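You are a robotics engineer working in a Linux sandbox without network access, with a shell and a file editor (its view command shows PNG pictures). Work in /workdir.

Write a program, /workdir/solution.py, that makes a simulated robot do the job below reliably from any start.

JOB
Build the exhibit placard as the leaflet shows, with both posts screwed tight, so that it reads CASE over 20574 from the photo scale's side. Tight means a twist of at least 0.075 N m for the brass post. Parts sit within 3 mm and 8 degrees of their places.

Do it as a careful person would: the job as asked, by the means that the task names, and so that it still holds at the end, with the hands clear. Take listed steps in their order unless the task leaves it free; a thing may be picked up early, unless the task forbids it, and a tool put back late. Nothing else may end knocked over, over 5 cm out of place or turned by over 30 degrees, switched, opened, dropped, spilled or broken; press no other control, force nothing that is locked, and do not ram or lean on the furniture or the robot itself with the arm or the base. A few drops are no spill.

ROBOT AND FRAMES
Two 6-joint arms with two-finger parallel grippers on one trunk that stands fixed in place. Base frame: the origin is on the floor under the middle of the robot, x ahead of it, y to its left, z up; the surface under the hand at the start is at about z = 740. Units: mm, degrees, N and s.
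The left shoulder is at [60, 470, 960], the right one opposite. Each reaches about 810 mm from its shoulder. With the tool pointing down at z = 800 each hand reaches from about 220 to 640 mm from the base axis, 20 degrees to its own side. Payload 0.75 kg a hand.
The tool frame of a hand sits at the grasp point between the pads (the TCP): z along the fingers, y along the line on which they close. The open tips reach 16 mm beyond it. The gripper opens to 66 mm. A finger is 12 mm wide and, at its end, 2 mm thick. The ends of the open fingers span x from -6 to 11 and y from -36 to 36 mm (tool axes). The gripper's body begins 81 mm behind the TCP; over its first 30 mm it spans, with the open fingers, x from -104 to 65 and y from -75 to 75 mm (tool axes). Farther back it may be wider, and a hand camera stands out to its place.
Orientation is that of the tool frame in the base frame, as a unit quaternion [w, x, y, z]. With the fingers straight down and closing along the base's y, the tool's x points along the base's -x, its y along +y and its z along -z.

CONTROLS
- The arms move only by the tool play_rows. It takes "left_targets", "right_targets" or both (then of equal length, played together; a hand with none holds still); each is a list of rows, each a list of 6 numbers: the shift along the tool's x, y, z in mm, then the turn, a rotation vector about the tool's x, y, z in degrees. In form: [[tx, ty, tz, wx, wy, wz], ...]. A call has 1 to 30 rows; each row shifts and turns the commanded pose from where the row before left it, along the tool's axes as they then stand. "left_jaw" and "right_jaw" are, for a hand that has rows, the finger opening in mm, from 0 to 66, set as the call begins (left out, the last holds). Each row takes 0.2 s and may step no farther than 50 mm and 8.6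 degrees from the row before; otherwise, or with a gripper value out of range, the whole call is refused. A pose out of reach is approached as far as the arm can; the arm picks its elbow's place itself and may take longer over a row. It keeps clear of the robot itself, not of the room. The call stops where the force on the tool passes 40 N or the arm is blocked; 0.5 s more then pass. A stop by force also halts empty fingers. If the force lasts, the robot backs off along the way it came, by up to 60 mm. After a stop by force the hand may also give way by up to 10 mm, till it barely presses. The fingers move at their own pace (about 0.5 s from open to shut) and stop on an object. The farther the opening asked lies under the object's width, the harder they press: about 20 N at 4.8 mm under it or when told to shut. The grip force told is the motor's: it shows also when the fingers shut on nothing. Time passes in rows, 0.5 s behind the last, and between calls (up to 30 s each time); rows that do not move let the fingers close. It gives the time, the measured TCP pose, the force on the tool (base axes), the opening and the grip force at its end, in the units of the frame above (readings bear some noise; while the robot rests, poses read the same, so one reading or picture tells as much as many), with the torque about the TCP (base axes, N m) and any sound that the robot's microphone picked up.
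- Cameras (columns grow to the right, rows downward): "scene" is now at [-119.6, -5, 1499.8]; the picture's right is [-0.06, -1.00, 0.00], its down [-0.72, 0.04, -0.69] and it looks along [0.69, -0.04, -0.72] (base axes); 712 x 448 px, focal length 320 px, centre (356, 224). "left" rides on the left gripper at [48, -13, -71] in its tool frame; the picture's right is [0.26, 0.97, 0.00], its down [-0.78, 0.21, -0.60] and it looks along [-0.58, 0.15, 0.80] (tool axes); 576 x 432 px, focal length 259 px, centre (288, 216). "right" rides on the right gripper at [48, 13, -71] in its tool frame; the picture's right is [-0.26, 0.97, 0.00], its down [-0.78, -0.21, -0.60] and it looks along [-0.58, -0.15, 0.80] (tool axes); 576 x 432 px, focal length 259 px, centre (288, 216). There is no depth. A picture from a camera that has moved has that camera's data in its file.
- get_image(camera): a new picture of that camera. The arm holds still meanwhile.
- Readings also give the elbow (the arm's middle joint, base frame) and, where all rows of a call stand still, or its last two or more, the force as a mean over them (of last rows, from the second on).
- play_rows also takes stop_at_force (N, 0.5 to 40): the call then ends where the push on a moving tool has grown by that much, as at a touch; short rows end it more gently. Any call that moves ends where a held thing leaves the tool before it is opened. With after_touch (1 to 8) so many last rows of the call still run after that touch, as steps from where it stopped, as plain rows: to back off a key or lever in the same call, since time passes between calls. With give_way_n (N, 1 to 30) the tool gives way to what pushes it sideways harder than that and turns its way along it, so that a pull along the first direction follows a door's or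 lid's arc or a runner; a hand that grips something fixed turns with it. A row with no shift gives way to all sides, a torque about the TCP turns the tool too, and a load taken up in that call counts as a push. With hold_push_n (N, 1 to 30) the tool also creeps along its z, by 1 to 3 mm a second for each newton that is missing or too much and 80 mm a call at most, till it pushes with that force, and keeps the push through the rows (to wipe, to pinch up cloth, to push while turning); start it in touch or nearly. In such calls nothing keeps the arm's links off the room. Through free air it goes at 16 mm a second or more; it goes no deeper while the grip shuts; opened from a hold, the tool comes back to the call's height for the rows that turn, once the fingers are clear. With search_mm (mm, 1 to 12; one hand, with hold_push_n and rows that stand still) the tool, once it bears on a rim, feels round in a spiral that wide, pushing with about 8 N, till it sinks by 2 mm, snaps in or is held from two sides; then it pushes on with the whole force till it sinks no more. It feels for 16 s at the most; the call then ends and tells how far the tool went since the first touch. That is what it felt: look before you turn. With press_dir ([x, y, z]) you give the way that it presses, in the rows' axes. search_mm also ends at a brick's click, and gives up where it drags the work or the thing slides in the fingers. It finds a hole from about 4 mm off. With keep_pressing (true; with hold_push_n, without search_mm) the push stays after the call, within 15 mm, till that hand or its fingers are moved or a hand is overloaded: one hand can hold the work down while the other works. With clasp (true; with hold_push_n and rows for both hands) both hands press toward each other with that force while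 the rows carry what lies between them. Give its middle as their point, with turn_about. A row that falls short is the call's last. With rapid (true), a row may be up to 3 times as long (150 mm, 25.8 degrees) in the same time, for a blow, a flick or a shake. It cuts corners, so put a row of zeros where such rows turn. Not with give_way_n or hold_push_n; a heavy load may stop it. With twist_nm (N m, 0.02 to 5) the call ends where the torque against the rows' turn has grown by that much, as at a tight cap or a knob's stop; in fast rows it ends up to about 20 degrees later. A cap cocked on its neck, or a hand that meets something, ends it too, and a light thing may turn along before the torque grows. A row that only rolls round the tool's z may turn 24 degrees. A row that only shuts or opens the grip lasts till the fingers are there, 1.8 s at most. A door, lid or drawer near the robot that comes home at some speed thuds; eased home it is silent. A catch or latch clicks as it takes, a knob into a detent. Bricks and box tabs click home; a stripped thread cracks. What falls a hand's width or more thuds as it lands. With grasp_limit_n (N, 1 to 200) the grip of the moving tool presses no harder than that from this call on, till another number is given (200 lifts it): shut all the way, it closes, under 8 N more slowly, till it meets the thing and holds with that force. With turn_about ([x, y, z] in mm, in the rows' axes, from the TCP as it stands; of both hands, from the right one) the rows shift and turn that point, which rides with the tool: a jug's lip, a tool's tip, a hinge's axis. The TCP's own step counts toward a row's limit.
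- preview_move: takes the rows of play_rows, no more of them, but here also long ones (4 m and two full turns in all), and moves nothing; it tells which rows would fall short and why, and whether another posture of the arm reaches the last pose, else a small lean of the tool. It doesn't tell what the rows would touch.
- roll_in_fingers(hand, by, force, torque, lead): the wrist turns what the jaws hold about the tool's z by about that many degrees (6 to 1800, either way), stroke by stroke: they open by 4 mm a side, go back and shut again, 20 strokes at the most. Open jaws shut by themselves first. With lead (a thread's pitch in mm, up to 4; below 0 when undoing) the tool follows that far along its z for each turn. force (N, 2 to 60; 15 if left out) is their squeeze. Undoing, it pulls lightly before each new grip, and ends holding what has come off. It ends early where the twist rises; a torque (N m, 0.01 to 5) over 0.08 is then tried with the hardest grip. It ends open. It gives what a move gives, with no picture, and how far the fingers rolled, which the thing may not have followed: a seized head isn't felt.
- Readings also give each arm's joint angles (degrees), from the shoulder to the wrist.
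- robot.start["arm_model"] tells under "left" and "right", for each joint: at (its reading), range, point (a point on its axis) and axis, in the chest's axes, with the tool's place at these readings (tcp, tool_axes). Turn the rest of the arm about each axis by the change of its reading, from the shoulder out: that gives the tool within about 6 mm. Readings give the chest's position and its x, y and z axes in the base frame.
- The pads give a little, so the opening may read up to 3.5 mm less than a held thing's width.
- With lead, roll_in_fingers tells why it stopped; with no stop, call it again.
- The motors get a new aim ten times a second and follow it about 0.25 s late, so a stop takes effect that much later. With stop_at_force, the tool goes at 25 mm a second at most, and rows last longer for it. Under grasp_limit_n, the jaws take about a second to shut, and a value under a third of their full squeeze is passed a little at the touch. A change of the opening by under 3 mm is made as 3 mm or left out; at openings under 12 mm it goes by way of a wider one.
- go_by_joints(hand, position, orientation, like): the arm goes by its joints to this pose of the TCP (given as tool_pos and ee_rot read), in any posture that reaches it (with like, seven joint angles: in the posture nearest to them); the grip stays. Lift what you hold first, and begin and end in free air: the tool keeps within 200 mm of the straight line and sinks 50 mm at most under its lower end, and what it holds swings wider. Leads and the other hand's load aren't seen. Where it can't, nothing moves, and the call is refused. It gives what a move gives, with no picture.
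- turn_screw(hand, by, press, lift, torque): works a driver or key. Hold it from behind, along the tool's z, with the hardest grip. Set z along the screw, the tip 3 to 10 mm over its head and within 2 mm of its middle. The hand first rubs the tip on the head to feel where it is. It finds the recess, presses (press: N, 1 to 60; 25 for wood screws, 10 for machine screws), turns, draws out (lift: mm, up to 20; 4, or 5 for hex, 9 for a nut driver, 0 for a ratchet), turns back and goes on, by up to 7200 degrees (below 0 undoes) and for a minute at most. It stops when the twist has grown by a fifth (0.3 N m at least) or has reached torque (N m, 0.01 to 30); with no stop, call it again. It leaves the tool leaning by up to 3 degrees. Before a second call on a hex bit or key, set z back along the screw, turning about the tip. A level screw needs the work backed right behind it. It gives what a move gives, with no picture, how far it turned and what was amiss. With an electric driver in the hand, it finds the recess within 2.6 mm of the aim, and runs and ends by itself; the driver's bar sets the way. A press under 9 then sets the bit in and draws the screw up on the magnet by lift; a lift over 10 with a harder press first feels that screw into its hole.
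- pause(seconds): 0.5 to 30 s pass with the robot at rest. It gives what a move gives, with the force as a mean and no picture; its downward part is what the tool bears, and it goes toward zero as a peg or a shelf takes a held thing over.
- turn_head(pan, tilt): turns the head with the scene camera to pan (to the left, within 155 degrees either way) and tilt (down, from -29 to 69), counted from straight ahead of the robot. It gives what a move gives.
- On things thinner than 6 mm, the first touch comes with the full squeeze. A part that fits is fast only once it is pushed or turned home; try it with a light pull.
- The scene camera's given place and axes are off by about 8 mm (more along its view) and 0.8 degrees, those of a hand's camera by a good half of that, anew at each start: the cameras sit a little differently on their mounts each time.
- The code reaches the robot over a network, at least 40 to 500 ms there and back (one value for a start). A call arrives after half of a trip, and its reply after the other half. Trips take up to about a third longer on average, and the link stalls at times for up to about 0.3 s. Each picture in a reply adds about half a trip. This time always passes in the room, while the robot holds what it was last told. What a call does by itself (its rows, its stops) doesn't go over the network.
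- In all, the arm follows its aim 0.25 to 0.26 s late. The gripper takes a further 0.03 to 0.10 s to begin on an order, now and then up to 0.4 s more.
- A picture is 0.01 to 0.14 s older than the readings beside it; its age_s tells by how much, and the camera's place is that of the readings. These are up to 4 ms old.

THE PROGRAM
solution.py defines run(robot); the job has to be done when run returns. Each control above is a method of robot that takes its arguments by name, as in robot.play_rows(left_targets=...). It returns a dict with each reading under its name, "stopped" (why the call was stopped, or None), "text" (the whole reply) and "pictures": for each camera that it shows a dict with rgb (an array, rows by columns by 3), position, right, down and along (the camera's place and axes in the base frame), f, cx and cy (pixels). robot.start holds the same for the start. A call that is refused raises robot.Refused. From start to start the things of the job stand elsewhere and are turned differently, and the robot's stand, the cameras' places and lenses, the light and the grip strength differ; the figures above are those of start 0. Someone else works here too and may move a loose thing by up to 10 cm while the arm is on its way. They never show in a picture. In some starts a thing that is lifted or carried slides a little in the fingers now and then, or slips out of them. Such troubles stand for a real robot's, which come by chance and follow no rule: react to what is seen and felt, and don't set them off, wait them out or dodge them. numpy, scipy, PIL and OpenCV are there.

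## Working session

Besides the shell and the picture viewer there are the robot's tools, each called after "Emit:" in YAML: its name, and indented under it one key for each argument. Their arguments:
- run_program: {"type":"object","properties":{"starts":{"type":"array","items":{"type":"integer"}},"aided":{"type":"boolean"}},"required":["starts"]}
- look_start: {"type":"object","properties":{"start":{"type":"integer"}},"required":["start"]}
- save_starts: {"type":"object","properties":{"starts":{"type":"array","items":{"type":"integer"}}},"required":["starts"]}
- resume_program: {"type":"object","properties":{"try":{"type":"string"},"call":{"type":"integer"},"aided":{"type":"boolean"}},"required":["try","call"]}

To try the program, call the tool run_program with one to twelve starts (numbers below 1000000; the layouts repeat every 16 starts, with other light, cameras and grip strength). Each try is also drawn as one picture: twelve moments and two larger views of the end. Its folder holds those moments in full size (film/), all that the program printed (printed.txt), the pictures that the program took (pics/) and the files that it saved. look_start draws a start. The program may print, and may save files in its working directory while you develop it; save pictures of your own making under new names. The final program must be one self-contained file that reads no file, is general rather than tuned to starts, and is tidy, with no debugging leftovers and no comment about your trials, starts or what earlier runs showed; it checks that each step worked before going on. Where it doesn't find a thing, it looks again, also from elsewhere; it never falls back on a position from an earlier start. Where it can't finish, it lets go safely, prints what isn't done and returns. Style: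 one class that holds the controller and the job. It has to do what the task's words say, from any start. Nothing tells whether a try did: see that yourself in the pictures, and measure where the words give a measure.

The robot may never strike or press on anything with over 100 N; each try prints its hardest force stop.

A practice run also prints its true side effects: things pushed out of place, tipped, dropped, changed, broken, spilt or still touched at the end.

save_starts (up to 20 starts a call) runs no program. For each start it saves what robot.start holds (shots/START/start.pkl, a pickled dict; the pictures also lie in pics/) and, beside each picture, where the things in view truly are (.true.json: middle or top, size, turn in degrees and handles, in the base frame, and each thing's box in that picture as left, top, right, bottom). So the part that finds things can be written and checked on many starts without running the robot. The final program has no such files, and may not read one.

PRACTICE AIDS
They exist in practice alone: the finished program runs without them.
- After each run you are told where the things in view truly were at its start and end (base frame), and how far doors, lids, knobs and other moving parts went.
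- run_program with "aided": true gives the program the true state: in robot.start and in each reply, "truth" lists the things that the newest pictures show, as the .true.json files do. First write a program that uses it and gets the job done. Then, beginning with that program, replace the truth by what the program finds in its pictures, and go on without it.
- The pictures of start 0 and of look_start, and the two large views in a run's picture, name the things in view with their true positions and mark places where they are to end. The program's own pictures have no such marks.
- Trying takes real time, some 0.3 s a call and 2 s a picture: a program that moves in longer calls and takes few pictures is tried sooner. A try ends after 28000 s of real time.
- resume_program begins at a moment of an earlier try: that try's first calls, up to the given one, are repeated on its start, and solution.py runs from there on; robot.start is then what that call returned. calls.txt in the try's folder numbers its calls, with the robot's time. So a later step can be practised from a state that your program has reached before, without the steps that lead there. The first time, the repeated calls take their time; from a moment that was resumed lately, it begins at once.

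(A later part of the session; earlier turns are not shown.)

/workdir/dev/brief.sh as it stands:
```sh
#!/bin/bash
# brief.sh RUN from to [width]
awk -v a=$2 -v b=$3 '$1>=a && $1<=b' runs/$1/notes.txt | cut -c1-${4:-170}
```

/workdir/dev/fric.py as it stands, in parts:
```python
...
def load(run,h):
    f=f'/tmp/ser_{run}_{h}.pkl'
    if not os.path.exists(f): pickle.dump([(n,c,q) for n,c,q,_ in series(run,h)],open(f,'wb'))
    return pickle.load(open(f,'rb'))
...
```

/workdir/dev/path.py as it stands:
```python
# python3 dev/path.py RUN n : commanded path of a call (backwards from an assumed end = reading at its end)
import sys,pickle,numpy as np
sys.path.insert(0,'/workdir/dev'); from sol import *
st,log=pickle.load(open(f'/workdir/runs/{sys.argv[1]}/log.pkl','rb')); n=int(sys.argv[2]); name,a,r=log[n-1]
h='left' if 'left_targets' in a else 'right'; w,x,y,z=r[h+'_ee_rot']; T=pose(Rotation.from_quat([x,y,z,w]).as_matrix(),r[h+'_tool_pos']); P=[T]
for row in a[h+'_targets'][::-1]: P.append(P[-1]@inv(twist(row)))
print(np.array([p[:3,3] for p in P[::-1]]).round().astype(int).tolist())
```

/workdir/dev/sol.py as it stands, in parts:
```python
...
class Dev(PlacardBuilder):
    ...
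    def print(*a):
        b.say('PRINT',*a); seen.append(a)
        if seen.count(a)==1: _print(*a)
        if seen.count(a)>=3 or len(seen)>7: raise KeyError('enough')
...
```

```bash
cd /workdir && dev/brief.sh 023_start44 578 660 190; cat dev/show.py
```

```text
578    track r base 0 True  0.64 n103 s1 [ 0.7  0.  -0.3 -0.2 -0.1 -0.2] 0.63 n104 s1 [ 0.7  0.1 -0.4 -0.3 -0.1 -0.2]
578    track r number 12 True  0.97 n60 s0 [-0.1 -0.7  0.1  0.8  0.2  0. ]
578    track r number 13 True  0.97 n56 s0 [ 0.3 -0.1 -0.2  0.3  0.  -0. ]
578    track r number 15 True  0.97 n60 s1 [ 0.6 -1.2  1.1  0.8 -0.4  0.1]
578 >> put ('rail', 1) t=1193
578 PLAN rail 1 right w 24 pad [ 0.  0. 15.] lean -14 off 0 take 1.6 give 0.1 
578 >> pick ('rail', 1) t=1193
580    track r rail 1 True  0.86 n200 s14 [ 1.   4.8 -0.2  0.4  0.1 -0.1] 0.90 n219 s4 [12.8  4.6 -0.4  0.   0.1 -0.1]
582    track r rail 1 True  0.79 n179 s21 [ 0.3  2.5 -1.  -0.1  0.1  0.1] 0.78 n177 s1 [-0.4  2.6 -0.6  0.   0.1  0.1]
586    track r rail 1 True  0.80 n167 s1 [ 0.4  0.1  0.4  0.   0.4 -0.1] 0.81 n169 s0 [-0.1  0.2  0.6  0.1  0.5 -0.1]
588    track r base 0 True  1.00 n56 s4 [ 0.2  2.7  0.2  0.4 -0.  -0.1]
588    track r rail 1 True  0.81 n170 s1 [ 0.   0.1  0.  -0.1 -0.3 -0. ] 0.79 n166 s0 [ 0.2  0.  -0.2 -0.  -0.5  0.1]
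590    track r base 0 True  0.99 n129 s1 [-0.9  0.6 -0.1  0.1  0.1  0. ]
590    track r rail 1 True  0.78 n163 s0 [-0.1  0.   0.1  0.  -0.   0.1] 0.74 n154 s0 [-0.6  0.1  0.3  0.1  0.1  0. ]
592    track r base 0 True  1.00 n128 s0 [-0.3  0.  -0.2  0.   0.  -0. ]
592    track r rail 1 True  0.77 n162 s0 [-0.1 -0.   0.1 -0.   0.   0. ] 0.77 n161 s1 [-1.3  0.3  1.   0.1  0.4 -0.1]
601    track r base 0 True  0.97 n113 s2 [-1.4  0.6 -0.3  0.1  0.2 -0. ]
601    track r rail 1 True STRAYED 0.48 n100 s4 [-0.3 -0.2  0.4  0.  -0.3 -0.1] 0.77 n160 s1 [ 0.3  0.   0.   0.1 -3.8 -0.2]
601    truth [451.0, 61.0, 894.0] yaw -88.0 tilt 4 [873.0, 915.0] est [452.91 -33.87 887.22] 93 4
601 PECK rail 82.1 aim [0. 0.] hover [-0.26  0.68 85.02] seen [-1.84  1.18 72.03  0.32  4.22 -0.15] F [1.2 1.7 3.3]
603    track r base 0 True  0.99 n117 s0 [-0.  -0.  -0.2  0.  -0.  -0. ]
603    track r rail 1 True  0.78 n163 s2 [-0.1  0.   0.3 -0.  -0.3 -0.1] 0.77 n160 s0 [-0.3  0.1  0.5 -0.  -0.4 -0.1]
609    track r base 0 True  0.99 n110 s0 [ 0.1  0.2 -0.3  0.1 -0.  -0. ]
609    track r rail 1 True STRAYED 0.49 n102 s2 [ 0.  -0.2  0.3  0.  -0.2  0. ] 0.74 n156 s0 [ 0.2  0.1  0.2  0.1 -4.1 -0. ]
609    truth [450.0, 58.0, 894.0] yaw -88.0 tilt 5 [872.0, 915.0] est [451.51 -36.56 887.25] 92 4
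609 PECK rail 82.7 aim [ 0.92 -0.59] hover [ 0.93 -0.16 85.1 ] seen [ 0.76 -0.35 72.07  0.2   4.44 -0.55] F [1.  1.  2.1]
611    track r base 0 True  0.98 n115 s0 [ 0.1  0.1  0.   0.  -0.  -0. ]
611    track r rail 1 True  0.76 n161 s0 [ 0.1  0.  -0.1  0.  -0.2  0. ] 0.77 n162 s0 [ 0.1  0.  -0.1  0.  -0.3  0. ]
620    track r base 0 True  0.99 n101 s0 [ 0.   0.2 -0.2  0.1 -0.  -0. ]
620    track r rail 1 True STRAYED 0.41 n82 s3 [-0.  -0.3  0.1  0.1  0.1  0.1] 0.75 n150 s1 [ 1.5 -0.1 -0.5  0.2 -7.8  0.2]
620    truth [449.0, 57.0, 892.0] yaw -88.0 tilt 7 [864.0, 920.0] est [450.25 -36.88 880.41] 92 7
620 PECK rail 83.1 aim [ 0.54 -0.42] hover [-0.23  1.4  86.26] seen [ 0.55 -1.74 65.28 -0.58  7.45 -0.2 ] F [-0.5 -0.7 -0.4]
622    track r base 0 True  0.99 n108 s0 [ 0.   0.1  0.3  0.  -0.  -0. ]
622    track r rail 1 True  0.73 n154 s0 [-0.  -0.   0.   0.1 -0.   0. ] 0.75 n159 s0 [-0.5  0.2  0.7  0.2  0.5 -0.1]
630    track r base 0 True  1.00 n101 s0 [ 0.1  0.4 -0.1  0.1 -0.  -0. ]
630    track r rail 1 True STRAYED 0.37 n78 s2 [-0.1 -0.2  0.3  0.1 -0.  -0. ] 0.67 n141 s3 [-0.8  0.3  2.1 -0.  -5.4 -0.4]
630    truth [446.0, 54.0, 897.0] yaw -88.0 tilt 8 [868.0, 927.0] est [448.19 -40.69 886.96] 92 5
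630 PECK rail 83.8 aim [0.42 0.08] hover [ 4.81 -6.87 83.8 ] seen [ 4.62 -3.99 71.79 -0.7   5.03 -0.17] F [-0.7 -0.8 -2.1]
634    track l base 0 True  0.91 n279 s1 [-0.3 -1.3  0.8 -0.2  0.1  0.1] 0.91 n279 s1 [-0.4 -1.2  1.  -0.1  0.1  0.1]
634    track l rail 1 True  0.74 n152 s12 [-0.2  1.  -1.9 -0.8 -1.  -0.7] 0.82 n168 s1 [-0.9  0.1 -4.4 -0.7 -2.5 -0.2]
635    track r base 0 True  1.00 n81 s2 [ 0.  -0.7 -0.4 -0.1  0.  -0.1]
635    track r rail 1 True  0.64 n135 s1 [-0.   0.   0.3 -0.  -0.2 -0. ] 0.73 n151 s1 [ 1.5 -0.1 -1.3  0.3 -2.2  0.3]
637    track l base 0 True  0.89 n274 s2 [-0.4  0.1  0.7 -0.1  0.1  0.2] 0.90 n275 s1 [-0.4  0.1  0.8 -0.   0.1  0.2]
637    track l rail 1 True  0.76 n154 s3 [ 0.   0.1 -1.  -0.2 -0.2 -0.2] 0.79 n160 s2 [-1.7 -0.7 -3.3 -0.2 -1.4  0.3]
638    track r base 0 True  1.00 n83 s1 [-0.2 -0.  -0.5  0.1  0.1 -0.1]
638    track r rail 1 True  0.63 n133 s1 [ 0.1  0.1  0.1  0.  -0.3  0. ] 0.64 n136 s0 [ 0.6  0.2  0.3  0.2 -0.3 -0. ]
644    track l base 0 True  0.87 n264 s4 [-0.2  0.6  0.6 -0.1  0.   0.3] 0.88 n266 s1 [-0.3  0.6  0.8 -0.1  0.   0.3]
644    track l rail 1 True  0.69 n111 s1 [ 0.  -0.3 -0.4 -0.  -0.2  0. ] 0.68 n110 s1 [ 0.7 -0.6 -1.5  0.  -1.5  0.4]
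645    track r base 0 True  0.98 n103 s0 [-0.1  0.2 -0.   0.1  0.  -0. ]
645    track r rail 1 True  0.58 n123 s6 [ 0.2  0.   0.3  0.  -0.5  0.2] 0.61 n126 s1 [ 0.5 -0.2 -0.1  0.1 -1.   0.3]
649    track l base 0 True  0.92 n276 s2 [-0.1  0.2  0.4 -0.1 -0.1  0.2] 0.92 n276 s1 [-0.2  0.3  0.5 -0.1 -0.1  0.3]
649    track l rail 1 False  0.48 n65 s3 [ 0.8  0.3 -0.5 -0.1  0.3  0. ] 0.53 n71 s1 [ 2.3  0.3 -2.1 -0.1 -1.7 -0.1]
650    track r base 0 True  1.00 n125 s1 [ 0.1  0.3 -0.2  0.1 -0.   0. ]
650    track r rail 1 True  0.61 n128 s24 [-0.   0.2 -0.1 -0.1  0.5  0.6] 0.60 n125 s4 [-0.2 -0.1  0.1  0.   0.7  0.9]
656    track l base 0 True  0.93 n280 s1 [-0.2 -0.2  0.1 -0.1 -0.1  0.2] 0.93 n280 s0 [-0.2 -0.2  0.1 -0.1 -0.   0.2]
656    track l rail 1 True STRAYED 0.30 n32 s14 [-0.1  2.1 -0.7 -0.1  0.3  0.4] 0.58 n62 s2 [-5.2  0.1 -4.7 -0.   6.   0.4]
657    track r base 0 True  0.87 n97 s1 [-0.2  0.4  0.   0.1  0.  -0. ] 0.88 n99 s0 [-0.5  0.4 -0.   0.1 -0.  -0.1]
657    track r rail 1 True STRAYED 0.49 n101 s9 [ 3.  -0.1  4.6 -0.  -0.1  0.4] 0.55 n114 s2 [ 2.7 -0.   5.7 -0.  -0.9  0.7]
657    truth [434.0, 47.0, 820.0] yaw -86.0 tilt 5 [798.0, 842.0] est [439.33 -47.85 830.27] 94 6
657 PECK rail 29.3 aim [-2.03  2.17] hover [ 19.66 -17.76  75.47] seen [ 13.03 -13.27  15.12  -1.14  -5.94   1.52] F [-2.3 -3.   1.9]
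659    track l base 0 True  0.89 n270 s1 [-0.4 -0.3  0.6 -0.   0.1  0.1] 0.89 n270 s1 [-0.4 -0.3  0.5 -0.1  0.1  0.1]
659    track l rail 1 True  0.79 n161 s14 [ 0.7  0.3 -3.  -0.4  0.1 -0.3] 0.80 n163 s1 [-1.  -0.5 -5.5 -0.3 -0.5 -0.2]
660    track r base 0 True  1.00 n102 s0 [ 0.  -0.1 -0.2  0.  -0.  -0.1]
660    track r rail 1 True  0.71 n149 s5 [-0.   0.1 -0.9  0.2  0.1  0. ] 0.76 n162 s0 [ 0.4  0.  -1.8  0.4 -0.2  0. ]
# python3 dev/show.py RUN n1,n2,.. | a-b  [cols] [scale]: pictures with their fits
import sys,pickle,numpy as np,cv2
run=sys.argv[1]; st,log=pickle.load(open(f'/workdir/runs/{run}/log.pkl','rb')); fits=pickle.load(open(f'/workdir/runs/{run}/fits.pkl','rb'))
if '-' in sys.argv[2]: a,b=map(int,sys.argv[2].split('-')); ns=[n for n in range(a,min(b,len(log))+1) if log[n-1][0]=='get_image']
else: ns=list(map(int,sys.argv[2].split(',')))
cols=int(sys.argv[3]) if len(sys.argv)>3 else 3; k=float(sys.argv[4]) if len(sys.argv)>4 else 1; ims=[]
for n in ns:
    name,a,r=log[n-1]; im=cv2.resize(r['pictures'][a['camera']]['rgb'][:,:,::-1],None,fx=k,fy=k,interpolation=cv2.INTER_CUBIC)
    for f in fits:
        if f['n']==n and len(sys.argv)<6:
            for u,i in zip(((f['uv']+.5)*k-.5)[::1 if k>=1 else 2],f['agrees'][::1 if k>=1 else 2]): cv2.circle(im,tuple(np.round(u*8).astype(int).tolist()),4,(0,255,0) if i else (255,0,255),-1,cv2.LINE_AA,3)
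    if a['camera']!='scene': im=np.ascontiguousarray(im[::-1,::-1])
    cv2.putText(im,f"{n} {a['camera']}",(4,14),0,.5,(0,255,255)); ims.append(im)
h=max(i.shape[0] for i in ims); w=max(i.shape[1] for i in ims); W=np.zeros((h*((len(ims)+cols-1)//cols),w*min(cols,len(ims)),3),np.uint8)
for i,im in enumerate(ims): W[i//cols*h:,i%cols*w:][:im.shape[0],:im.shape[1]]=im
cv2.imwrite('/workdir/v/a.png',W); print(ns)
```

```bash
cd /workdir && python3 dev/show.py 023_start44 588,592,601,620,634,637 3 1
```

```text
[588, 592, 601, 620, 634, 637]
```

View /workdir/v/a.png

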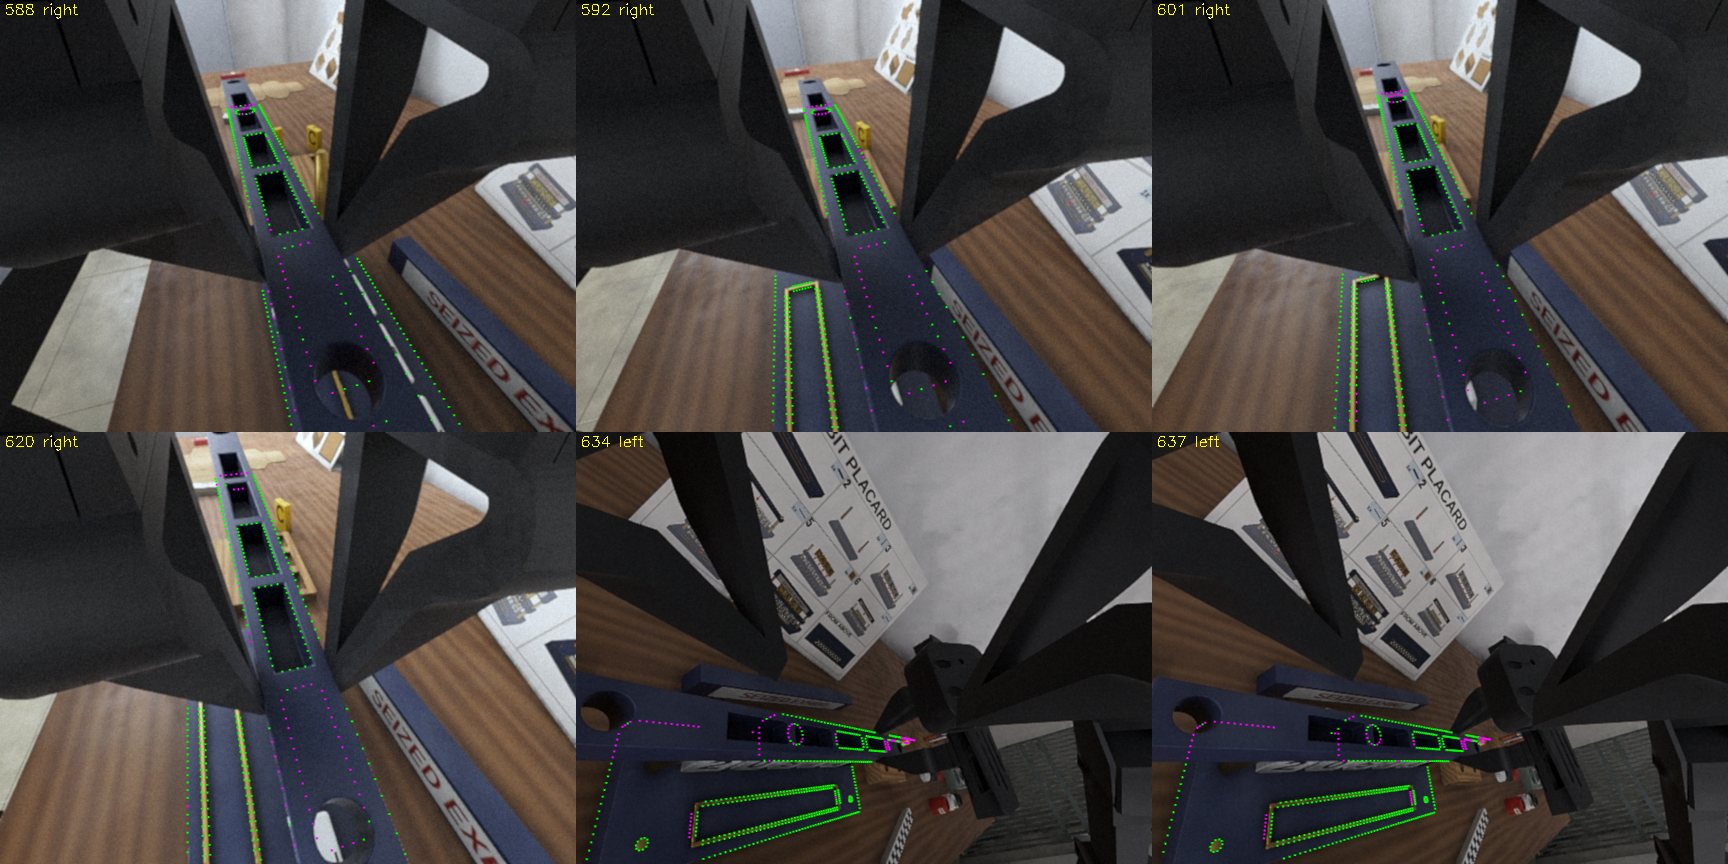

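```bash
cd /workdir && grep -E "rail 1" runs/023_start44/notes.txt | head -24 | cut -c1-190; python3 - <<'E'
import pickle
st,log=pickle.load(open('/workdir/runs/023_start44/log.pkl','rb'))
last=None
for n,(name,a,r) in enumerate([('s',{},st)]+log):
    for t in r.get('truth',[]):
        if t['name']=='letter rail':
            k=(t['centre'],t['yaw'])
            if k!=last: print(n,k)
            last=k
    if n>590: break
E
```

```text
22    track s rail 1 True  1.00 n339 s0 [-0.9  0.6 -0.2 -0.1  0.1 -0.8]
22 ADOPT s rail 1 True [355. -38. 740.] 92 0  [0.86] share 1.00
37    track r rail 1 True  0.90 n305 s1 [ 0.3 -1.7 -1.  -0.2  0.   0.4]
56    track l rail 1 True  0.79 n255 s2 [-0.2  0.1 -0.6 -0.1 -0.  -0. ]
578 PLAN rail 1 right w 24 pad [ 0.  0. 15.] lean -14 off 0 take 1.6 give 0.1 
580    track r rail 1 True  0.86 n200 s14 [ 1.   4.8 -0.2  0.4  0.1 -0.1] 0.90 n219 s4 [12.8  4.6 -0.4  0.   0.1 -0.1]
582    track r rail 1 True  0.79 n179 s21 [ 0.3  2.5 -1.  -0.1  0.1  0.1] 0.78 n177 s1 [-0.4  2.6 -0.6  0.   0.1  0.1]
586    track r rail 1 True  0.80 n167 s1 [ 0.4  0.1  0.4  0.   0.4 -0.1] 0.81 n169 s0 [-0.1  0.2  0.6  0.1  0.5 -0.1]
588    track r rail 1 True  0.81 n170 s1 [ 0.   0.1  0.  -0.1 -0.3 -0. ] 0.79 n166 s0 [ 0.2  0.  -0.2 -0.  -0.5  0.1]
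590    track r rail 1 True  0.78 n163 s0 [-0.1  0.   0.1  0.  -0.   0.1] 0.74 n154 s0 [-0.6  0.1  0.3  0.1  0.1  0. ]
592    track r rail 1 True  0.77 n162 s0 [-0.1 -0.   0.1 -0.   0.   0. ] 0.77 n161 s1 [-1.3  0.3  1.   0.1  0.4 -0.1]
601    track r rail 1 True STRAYED 0.48 n100 s4 [-0.3 -0.2  0.4  0.  -0.3 -0.1] 0.77 n160 s1 [ 0.3  0.   0.   0.1 -3.8 -0.2]
603    track r rail 1 True  0.78 n163 s2 [-0.1  0.   0.3 -0.  -0.3 -0.1] 0.77 n160 s0 [-0.3  0.1  0.5 -0.  -0.4 -0.1]
609    track r rail 1 True STRAYED 0.49 n102 s2 [ 0.  -0.2  0.3  0.  -0.2  0. ] 0.74 n156 s0 [ 0.2  0.1  0.2  0.1 -4.1 -0. ]
611    track r rail 1 True  0.76 n161 s0 [ 0.1  0.  -0.1  0.  -0.2  0. ] 0.77 n162 s0 [ 0.1  0.  -0.1  0.  -0.3  0. ]
620    track r rail 1 True STRAYED 0.41 n82 s3 [-0.  -0.3  0.1  0.1  0.1  0.1] 0.75 n150 s1 [ 1.5 -0.1 -0.5  0.2 -7.8  0.2]
622    track r rail 1 True  0.73 n154 s0 [-0.  -0.   0.   0.1 -0.   0. ] 0.75 n159 s0 [-0.5  0.2  0.7  0.2  0.5 -0.1]
630    track r rail 1 True STRAYED 0.37 n78 s2 [-0.1 -0.2  0.3  0.1 -0.  -0. ] 0.67 n141 s3 [-0.8  0.3  2.1 -0.  -5.4 -0.4]
634    track l rail 1 True  0.74 n152 s12 [-0.2  1.  -1.9 -0.8 -1.  -0.7] 0.82 n168 s1 [-0.9  0.1 -4.4 -0.7 -2.5 -0.2]
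635    track r rail 1 True  0.64 n135 s1 [-0.   0.   0.3 -0.  -0.2 -0. ] 0.73 n151 s1 [ 1.5 -0.1 -1.3  0.3 -2.2  0.3]
637    track l rail 1 True  0.76 n154 s3 [ 0.   0.1 -1.  -0.2 -0.2 -0.2] 0.79 n160 s2 [-1.7 -0.7 -3.3 -0.2 -1.4  0.3]
638    track r rail 1 True  0.63 n133 s1 [ 0.1  0.1  0.1  0.  -0.3  0. ] 0.64 n136 s0 [ 0.6  0.2  0.3  0.2 -0.3 -0. ]
644    track l rail 1 True  0.69 n111 s1 [ 0.  -0.3 -0.4 -0.  -0.2  0. ] 0.68 n110 s1 [ 0.7 -0.6 -1.5  0.  -1.5  0.4]
645    track r rail 1 True  0.58 n123 s6 [ 0.2  0.   0.3  0.  -0.5  0.2] 0.61 n126 s1 [ 0.5 -0.2 -0.1  0.1 -1.   0.3]
0 ([340.0, -34.0, 749.0], -89.0)
579 ([334.0, 26.0, 749.0], -89.0)
580 ([333.0, 41.0, 749.0], -88.0)
581 ([331.0, 63.0, 749.0], -88.0)
584 ([331.0, 64.0, 749.0], -88.0)
585 ([327.0, 63.0, 805.0], -88.0)
587 ([390.0, 55.0, 922.0], -88.0)
589 ([450.0, 57.0, 912.0], -88.0)
591 ([449.0, 59.0, 906.0], -88.0)
```

```bash
cd /workdir && grep -E "PRINT|>> (put|recover|screw|survey)|PECK|PLAN|SCREWED|PUT" runs/023_start36/notes.txt | cut -c1-175 | awk '$1>330 && $1<1130' | head -80
```

```text
510 SCREWED 1490.0 0.120
510 >> put ('number', 12) t=976
510 PLAN number 12 left w 40 pad [-0. -1. 40.] lean 15 off 0 take 1.9 give 2.0 
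535 PECK number 11.7 aim [0. 0.] hover [-0.45 -1.07 15.4 ] seen [ 1.28  3.75 11.7   0.67 -0.09  0.27] F [ 2.1 -2.4 11.1]
545 PECK number -0.4 aim [-0.64 -1.87] hover [-0.98 -1.79 15.91] seen [ 0.81  0.87 -0.39  0.57 -0.1  -0.03] F [-3.8  1.9  8. ]
549 PUT number [ 0.78  0.57 -0.06  0.51 -0.71  0.06]
549 >> put ('number', 13) t=1037
549 PLAN number 13 left w 12 pad [ 0.  0. 38.] lean -30 off 13 take 3.2 give 1.9 
573 PECK number 0.7 aim [0. 0.] hover [-0.91 -1.29 15.78] seen [ 1.27  0.33  0.5  -0.4  -0.67  0.01] F [-1.6  1.4  5.9]
577 PUT number [ 1.03 -0.16  0.46 -0.25 -0.86  0.09]
577 >> put ('number', 15) t=1084
577 PLAN number 15 left w 12 pad [-9.  0. 43.] lean -40 off 13 take 3.0 give 4.5 
597 PECK number 0.8 aim [0. 0.] hover [ 0.08 -0.16 15.14] seen [ 0.74  0.12  0.61 -0.12 -0.49  0.03] F [-7.8  5.7  7.7]
601 PUT number [ 0.43 -0.22  0.46 -0.69 -1.2   0.25]
601 >> put ('number', 14) t=1122
601 PLAN number 14 left w 12 pad [ 0.  0. 38.] lean -0 off 0 take 0.0 give inf station [385.  64. 740.] -75 0
618 PLAN number 14 right w 12 pad [ 9.  0. 43.] lean -60 off 0 take 3.2 give 3.9 
644 PECK number -0.0 aim [0. 0.] hover [ 0.24  0.01 14.5 ] seen [-0.65  0.37 -0.15 -0.33  0.33  0.32] F [-6.1 -7.3  7.3]
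651 PUT number [-0.6   0.72  0.68  1.56  0.25  0.05]
651 >> put ('number', 16) t=1218
651 PLAN number 16 left w 12 pad [ 0.  0. 38.] lean -0 off 0 take 0.0 give inf station [440. 138. 740.] -103 0
669 PLAN number 16 left w 12 pad [-9.  0. 43.] lean -60 off 0 take 3.1 give 3.9 
692 PECK number 5.1 aim [0. 0.] hover [-5.47  3.22 15.82] seen [-8.35  4.16  5.05 -0.16 -0.23  0.11] F [-6.6  9.  16. ]
694 PRINT Setback: the base is not where it was.
694 >> recover t=1302
695 >> survey t=1306
697 >> put ('number', 16) t=1312
697 PLAN number 16 left w 12 pad [-9.  0. 56.] lean -79 off 0 take 0.0 give inf station [390. 200. 760.] 32 90
704 PLAN number 16 left w 12 pad [-9.  0. 43.] lean -60 off 0 take 1.8 give 3.9 
725 PECK number 2.3 aim [0. 0.] hover [ 0.2   0.44 16.01] seen [ 0.84  1.71  2.14  0.19 -0.51  0.21] F [-1.8  2.   6.2]
734 PRINT Setback: the number isn't in its place.
734 >> recover t=1384
734 >> survey t=1384
736 >> put ('number', 16) t=1391
736 PLAN number 16 left w 12 pad [ 0.  0. 38.] lean -10 off 0 take 0.1 give inf station [424. 121. 740.] -88 0
752 PLAN number 16 left w 12 pad [-9.  0. 43.] lean -60 off 0 take 3.1 give 3.9 
775 PECK number 7.8 aim [0. 0.] hover [ 0.03 -0.71 16.26] seen [ 1.59  3.18  7.64  0.74 -0.67  0.18] F [-4.2  2.6  6.6]
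785 PECK number 7.5 aim [-0.8  -1.59] hover [-0.76 -2.11 14.42] seen [-0.07  0.85  7.38  0.39 -0.27  0.22] F [-6.9  2.1  5.1]
796 PECK number 7.4 aim [-0.76 -2.  ] hover [-0.84 -2.66 15.52] seen [-0.03  1.18  7.32  0.42 -0.26  0.24] F [-4.3  3.6  6.8]
804 PECK number 7.5 aim [-0.78 -2.28] hover [-1.27 -2.29 15.26] seen [ 1.13 -0.03  7.41  0.2  -0.42  0.18] F [-1.  1.  6.]
819 PECK number 8.9 aim [-1.12 -1.56] hover [-1.09 -1.46 16.27] seen [-1.03  0.19  8.81  0.18 -0.27  0.29] F [-2.2 -0.1  6.1]
829 PECK number 11.2 aim [-0.4  -1.66] hover [-0.78 -2.05 15.49] seen [ 1.08  1.9  10.96  0.08 -0.85  0.08] F [2.3 0.1 6.8]
841 PECK number 11.1 aim [-0.33 -1.14] hover [ 0.18 -0.44 15.8 ] seen [ 0.36  1.83 11.    0.38 -0.47  0.14] F [-1.7  1.8  6.6]
853 PECK number 11.7 aim [-0.56 -2.45] hover [ 0.43 -1.77 15.07] seen [ 1.86 -0.42 11.47  0.2  -0.82  0.06] F [-5.3  2.6  5.9]
864 PECK number 12.0 aim [-1.16 -2.87] hover [-0.76 -2.13 15.55] seen [-0.68 -1.58 11.92  0.08 -0.14 -0.35] F [-2.8  0.9  6. ]
875 PECK number 11.2 aim [-0.66 -0.72] hover [-0.81 -2.11 13.72] seen [-0.23  1.16 11.11  0.15 -0.36  0.05] F [-6.2  3.2  5.9]
887 PECK number 11.6 aim [ 1.49 -0.07] hover [ 1.27  2.34 16.97] seen [ 3.32  0.67 11.34  0.31 -0.89 -0.33] F [-7.7  3.2  7.3]
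897 PECK number 11.6 aim [ 0.2 -1.9] hover [ 0.38 -1.85 14.73] seen [ 1.17 -0.47 11.37  0.09 -0.87  0.01] F [-6.3  1.5  6.7]
909 PECK number 11.1 aim [-1.78 -0.98] hover [-2.03 -0.25 15.87] seen [-1.13  1.11 11.   -0.07 -0.37  0.45] F [-6.4  2.5  7.1]
921 PECK number 11.1 aim [-0.34  0.34] hover [-1.1   0.46 15.92] seen [ 0.29  1.42 10.95  0.12 -0.4   0.02] F [-7.5  4.1  7.4]
922 PRINT Setback: the number doesn't go into its place.
922 >> recover t=1622
923 >> survey t=1624
927 >> put ('number', 16) t=1638
927 PLAN number 16 left w 12 pad [-10.  -0.  40.] lean -59 off 0 take 0.0 give 2.8 
937 PECK number 11.1 aim [0. 0.] hover [-0.17 -0.06 15.75] seen [ 1.63  1.39 10.91  0.34 -0.54 -0.16] F [-8.1  4.   7.9]
947 PECK number 11.0 aim [-0.81 -0.69] hover [-0.76  0.83 15.41] seen [ 0.44  1.49 10.8   0.13 -0.56  0.08] F [-2.2  1.8  7.7]
957 PECK number 11.1 aim [-1.03 -1.44] hover [-1.41 -0.36 16.2 ] seen [ 1.09  0.39 10.93 -0.02 -0.63  0.34] F [-5.6  3.1  7. ]
964 PECK number 11.4 aim [-1.55 -1.9 ] hover [-1.91 -2.12 16.16] seen [ 1.16 -0.06 11.19  0.34 -0.7  -0.03] F [0.5 0.1 5.5]
982 PECK number 13.0 aim [-2.66 -1.03] hover [-1.9  -0.26 15.88] seen [-2.2   1.34 12.8  -0.09 -0.76  0.21] F [-0.2  2.1  7.3]
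993 PECK number 12.9 aim [-1.13 -2.49] hover [-1.05 -2.4  15.34] seen [ 0.94  0.39 12.58  0.06 -1.1   0.14] F [-5.6  1.5  8.3]
1004 PECK number 13.4 aim [-1.21 -3.99] hover [-1.67 -2.73 16.3 ] seen [-1.63 -2.17 13.36  0.44 -0.06 -0.1 ] F [-3.1  1.5  7.5]
1015 PECK number 12.3 aim [-0.55 -1.53] hover [-0.13 -2.55 14.3 ] seen [ 0.01 -0.74 12.24  0.16 -0.12 -0.19] F [-5.5  1.7  6.3]
1024 PECK number 12.5 aim [-0.71 -2.97] hover [-0.52 -2.78 14.31] seen [ 1.44 -0.18 12.17  0.27 -0.89  0.03] F [-4.7  2.3  6.6]
1036 PECK number 12.0 aim [-1.07 -1.9 ] hover [-0.4  -2.19 16.11] seen [ 0.42  0.88 11.86  0.28 -0.48  0.04] F [-6.8  2.1  6.9]
1046 PECK number 11.7 aim [-2.28 -0.41] hover [-2.57 -0.21 15.46] seen [-1.95  1.38 11.62  0.18 -0.25 -0.19] F [-8.1  4.1  9.5]
1057 PECK number 11.6 aim [-1.57 -1.87] hover [-1.32 -2.22 16.38] seen [-1.06  0.7  11.51 -0.01 -0.29  0.38] F [-6.5  2.2  7.1]
1068 PECK number 11.7 aim [-3.04 -0.15] hover [-2.93  0.24 15.37] seen [-2.43  1.2  11.6   0.26 -0.16 -0.06] F [-5.1  2.7  5.2]
1078 PECK number 11.8 aim [-0.2  -1.41] hover [-0.13 -1.12 14.92] seen [ 1.56  1.25 11.59  0.23 -0.74  0.15] F [-5.   2.2  7.2]
1079 PRINT Setback: the number doesn't go into its place.
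1079 >> recover t=1801
1080 >> survey t=1804
1084 >> put ('number', 16) t=1818
1084 PLAN number 16 left w 12 pad [-10.  -0.  39.] lean -61 off 0 take 0.0 give 2.9 
1097 PECK number 11.4 aim [0. 0.] hover [ 0.6   1.97 16.47] seen [ 1.27  0.87 11.35  0.08 -0.3  -0.26] F [-5.8  4.   7.6]
1107 PECK number 11.5 aim [-0.64 -0.44] hover [-0.7  -0.49 15.74] seen [ 0.97  1.03 11.36 -0.1  -0.59 -0.09] F [-6.   3.2  8.5]
1116 PECK number 11.5 aim [-1.12 -0.95] hover [-1.38 -0.88 16.1 ] seen [ 0.02  1.09 11.39  0.23 -0.51 -0.25] F [-5.2  2.6  7.7]
1123 PECK number 11.6 aim [-1.33 -1.43] hover [-1.44 -1.09 16.3 ] seen [ 0.78  1.07 11.38  0.39 -0.57 -0.21] F [-4.6  3.9  7.6]
```

```bash
cd /workdir && dev/brief.sh 023_start36 669 736 170; python3 dev/show.py 023_start36 683,685,693,694,726,734 3 1 || true
```

```text
669 PLAN number 16 left w 12 pad [-9.  0. 43.] lean -60 off 0 take 3.1 give 3.9 
669 >> pick ('number', 16) t=1264
671    track l number 16 True  0.91 n82 s1 [2.4 0.5 0.  0.  0.  1.5] 0.91 n82 s0 [ 2.5  0.5 -0.   0.   0.1  1.6]
673    track l number 16 True  0.93 n84 s7 [ 0.1  0.1 -0.2 -0.1 -0.  -1.2]
677    track l number 16 True  0.98 n54 s1 [-0.4 -0.4  0.6 -0.3 -0.2 -0.5]
679    track l base 0 True  0.82 n145 s1 [ 0.6 -0.7 -0.5  0.1 -0.  -0. ] 0.82 n148 s2 [ 5.7 -0.9 -1.2  0.2  0.2  0. ]
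679    track l number 16 True STRAYED - 0.67 n24 s10 [-19.3  -0.5 -13.8  -0.2  18.5   0. ]
683    track l base 0 True  0.56 n74 s1 [ 0.  -0.9  0.1 -0.1 -0.  -0.2] 0.59 n79 s0 [ 3.3 -1.1 -0.2  0.   0.  -1. ]
692    track l base 0 True  0.61 n145 s2 [0.1 0.2 0.  0.4 0.  0. ] 0.65 n158 s4 [7.1 0.  0.  0.5 0.1 0. ]
692    truth [552.0, 147.0, 807.0] yaw -95.0 tilt 49 [776.0, 839.0] est [555.66 150.33 782.  ] -94 0
692 PECK number 5.1 aim [0. 0.] hover [-5.47  3.22 15.82] seen [-8.35  4.16  5.05 -0.16 -0.23  0.11] F [-6.6  9.  16. ]
694    track l base 0 False  0.40 n83 s0 [ 0.2  0.1  0.1  0.  -0.1 -0. ] 0.36 n76 s1 [ 3.6 -1.2 -0.2  0.  -0.1 -1. ]
694    track l number 16 True  0.67 n16 s1 [-0.3 -0.1  0.2  0.1  0.7 -0. ] 0.65 n15 s1 [ 0.7 -0.1 -0.3  0.2  2.4 -0.1]
694 PRINT Setback: the base is not where it was.
694 >> recover t=1302
695 >> survey t=1306
697    track s base 0 True  0.99 n369 s1 [ 0.9 -0.3  1.  -0.1  0.2 -0.2]
697    track s rail 1 True  0.80 n273 s0 [-0.1 -0.3 -0.2  0.   0.   0. ]
697    track s title 2 True  1.00 n350 s1 [-2.1  0.4  0.2 -0.1 -0.   0.1]
697    track s leaflet 3 True  0.80 n142 s1 [ 0.2 -1.6  2.1  0.   0.2 -0.1]
697    track s scale 4 True  0.90 n246 s0 [ 0.3 -0.5 -0.5 -0.  -0.   0. ]
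697    track s block 5 True  0.83 n252 s0 [ 0.2 -0.2 -0.2  0.1  0.1 -0. ]
697    track s letter 8 True  0.88 n79 s1 [ 0.3  0.4  0.9 -0.   0.   0.1]
697    track s letter 9 True  0.99 n89 s1 [ 0.5 -3.2  2.9  0.1 -0.2  0.1]
697    track s letter 10 True  0.96 n86 s1 [-1.  -1.4  1.6  0.  -0.   0.1]
697    track s letter 11 True  0.81 n73 s0 [-0.3  0.  -0.2  0.1 -0.  -0.1]
697 TILES [(8, 'A', '0.35'), (9, 'S', '0.40'), (10, 'E', '1.02'), (11, 'C', '0.63'), (12, '0', '0.58'), (13, '5', '1.28'), (14, '4', '1.10'), (15, '7', '0.40'), (16, '2',
697 >> put ('number', 16) t=1312
697 PLAN number 16 left w 12 pad [-9.  0. 56.] lean -79 off 0 take 0.0 give inf station [390. 200. 760.] 32 90
697 >> set_down t=1312
699    track l number 16 True STRAYED 0.31 n20 s7 [ 5.4  0.3 -2.9  0.1 -1.7  0.3] 0.77 n41 s11 [ 0.8  0.1 20.1  0.3  4.2  0.3]
704 PLAN number 16 left w 12 pad [-9.  0. 43.] lean -60 off 0 take 1.8 give 3.9 
704 >> pick ('number', 16) t=1330
706    track l number 16 True STRAYED 0.26 n23 s6 [-1.   1.3 -5.6 -0.7  0.2  0. ] 0.75 n50 s19 [ -0.7   1.3 -31.7  -0.4   0.2  -0.1]
708    track l number 16 True  0.67 n60 s13 [-2.3  1.6 -0.9 -0.2 -0.3 -0.4] 0.68 n61 s1 [-0.7  1.5 -1.1 -0.9 -0.1 -0.3]
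712    track l number 16 True  0.68 n40 s16 [-3.1  1.2  1.2  0.2  0.5 -0.5] 0.70 n45 s8 [13.8  0.7  2.7  0.7 -7.4 -1.2]
715    track l base 0 True  0.79 n135 s1 [ 0.2 -0.4 -0.8  0.1  0.1  0.1] 0.81 n142 s1 [ 3.5 -0.6 -1.3  0.1  0.2  0.1]
718    track l base 0 True  0.66 n168 s1 [ 1.   0.1 -0.1  0.   0.  -0.1] 0.68 n171 s0 [ 1.5 -0.  -0.3  0.   0.  -0.1]
725    track l base 0 True  0.48 n132 s1 [ 0.2 -0.1 -0.1  0.1 -0.1 -0. ] 0.48 n133 s1 [ 0.6 -0.3 -0.2  0.1 -0.1 -0.1]
725    truth [549.0, 147.0, 784.0] yaw 86.0 tilt 91 [764.0, 805.0] est [552.95 141.73 779.08] -94 1
725 PECK number 2.3 aim [0. 0.] hover [ 0.2   0.44 16.01] seen [ 0.84  1.71  2.14  0.19 -0.51  0.21] F [-1.8  2.   6.2]
728 >> confirm ('number', 16) t=1370
732    track l base 0 True  0.94 n306 s4 [-1.4  1.7  0.  -0.  -0.1  0.2]
732    track l number 16 True  0.90 n52 s25 [-7.6 -5.9 14.4  1.2 -0.8 -0.1]
734    track l base 0 True  0.91 n269 s1 [-0.   0.9 -0.1  0.  -0.1  0. ] 0.91 n269 s0 [-0.   0.9 -0.2 -0.  -0.1  0. ]
734    track l number 16 True  0.77 n69 s29 [ 8.7 -4.2 12.4 14.6 -1.5 -0.8]
734 PRINT Setback: the number isn't in its place.
734 >> recover t=1384
734 >> survey t=1384
736    track s base 0 True  0.95 n326 s1 [ 0.6 -0.2  0.6 -0.1  0.2 -0.2]
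736    track s rail 1 True  0.80 n272 s0 [-0.1 -0.2 -0.2  0.   0.  -0. ]
736    track s title 2 True  0.99 n348 s0 [-0.1  0.  -0.1 -0.1 -0.   0. ]
736    track s leaflet 3 True  0.80 n142 s1 [ 0.2 -1.4  1.7  0.   0.1 -0. ]
736    track s scale 4 True  0.90 n245 s0 [ 0.2 -0.3 -0.3 -0.   0.   0.1]
736    track s block 5 True  0.81 n246 s0 [-0.1  0.  -0.1  0.1  0.1 -0. ]
736    track s letter 8 True  0.90 n81 s0 [ 0.5  0.2  0.1 -0.1  0.   0.2]
736    track s letter 9 True  1.00 n90 s1 [ 0.6 -2.7  3.   0.  -0.2  0.1]
736    track s letter 10 True  0.94 n85 s0 [-0.7 -1.6  1.3  0.1 -0.   0.1]
736    track s letter 11 True  0.74 n67 s0 [-0.2 -0.1 -0.4  0.  -0.  -0.1]
736    track s number 16 True  0.74 n67 s2 [ 2.6 -4.   2.9 -1.2 -0.8  0.1]
736 TILES [(8, 'A', '0.35'), (9, 'S', '0.40'), (10, 'E', '1.02'), (11, 'C', '0.63'), (12, '0', '0.58'), (13, '5', '1.28'), (14, '4', '1.10'), (15, '7', '0.40'), (16, '2',
736 >> put ('number', 16) t=1391
736 PLAN number 16 left w 12 pad [ 0.  0. 38.] lean -10 off 0 take 0.1 give inf station [424. 121. 740.] -88 0
736 >> pick ('number', 16) t=1391Traceback (most recent call last):
  File "/workdir/dev/show.py", line 8, in <module>
    name,a,r=log[n-1]; im=cv2.resize(r['pictures'][a['camera']]['rgb'][:,:,::-1],None,fx=k,fy=k,interpolation=cv2.INTER_CUBIC)
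                                                   ~^^^^^^^^^^
KeyError: 'camera'
```

```bash
cd /workdir && python3 dev/show.py 023_start36 677,679,683,692,699,706,712,725,734 3 1; python3 dev/path.py 023_start36 678 | head -40
```

```text
[677, 679, 683, 692, 699, 706, 712, 725, 734]
[[444, 151, 860], [443, 158, 867], [432, 168, 885], [416, 183, 908], [397, 197, 929], [381, 207, 942], [376, 211, 946], [385, 208, 942], [401, 201, 941], [427, 194, 939], [457, 185, 936], [488, 177, 931], [515, 169, 926], [535, 163, 922], [547, 159, 919], [552, 158, 918], [550, 158, 903], [550, 159, 880], [550, 159, 869], [550, 159, 869], [550, 159, 869]]
```

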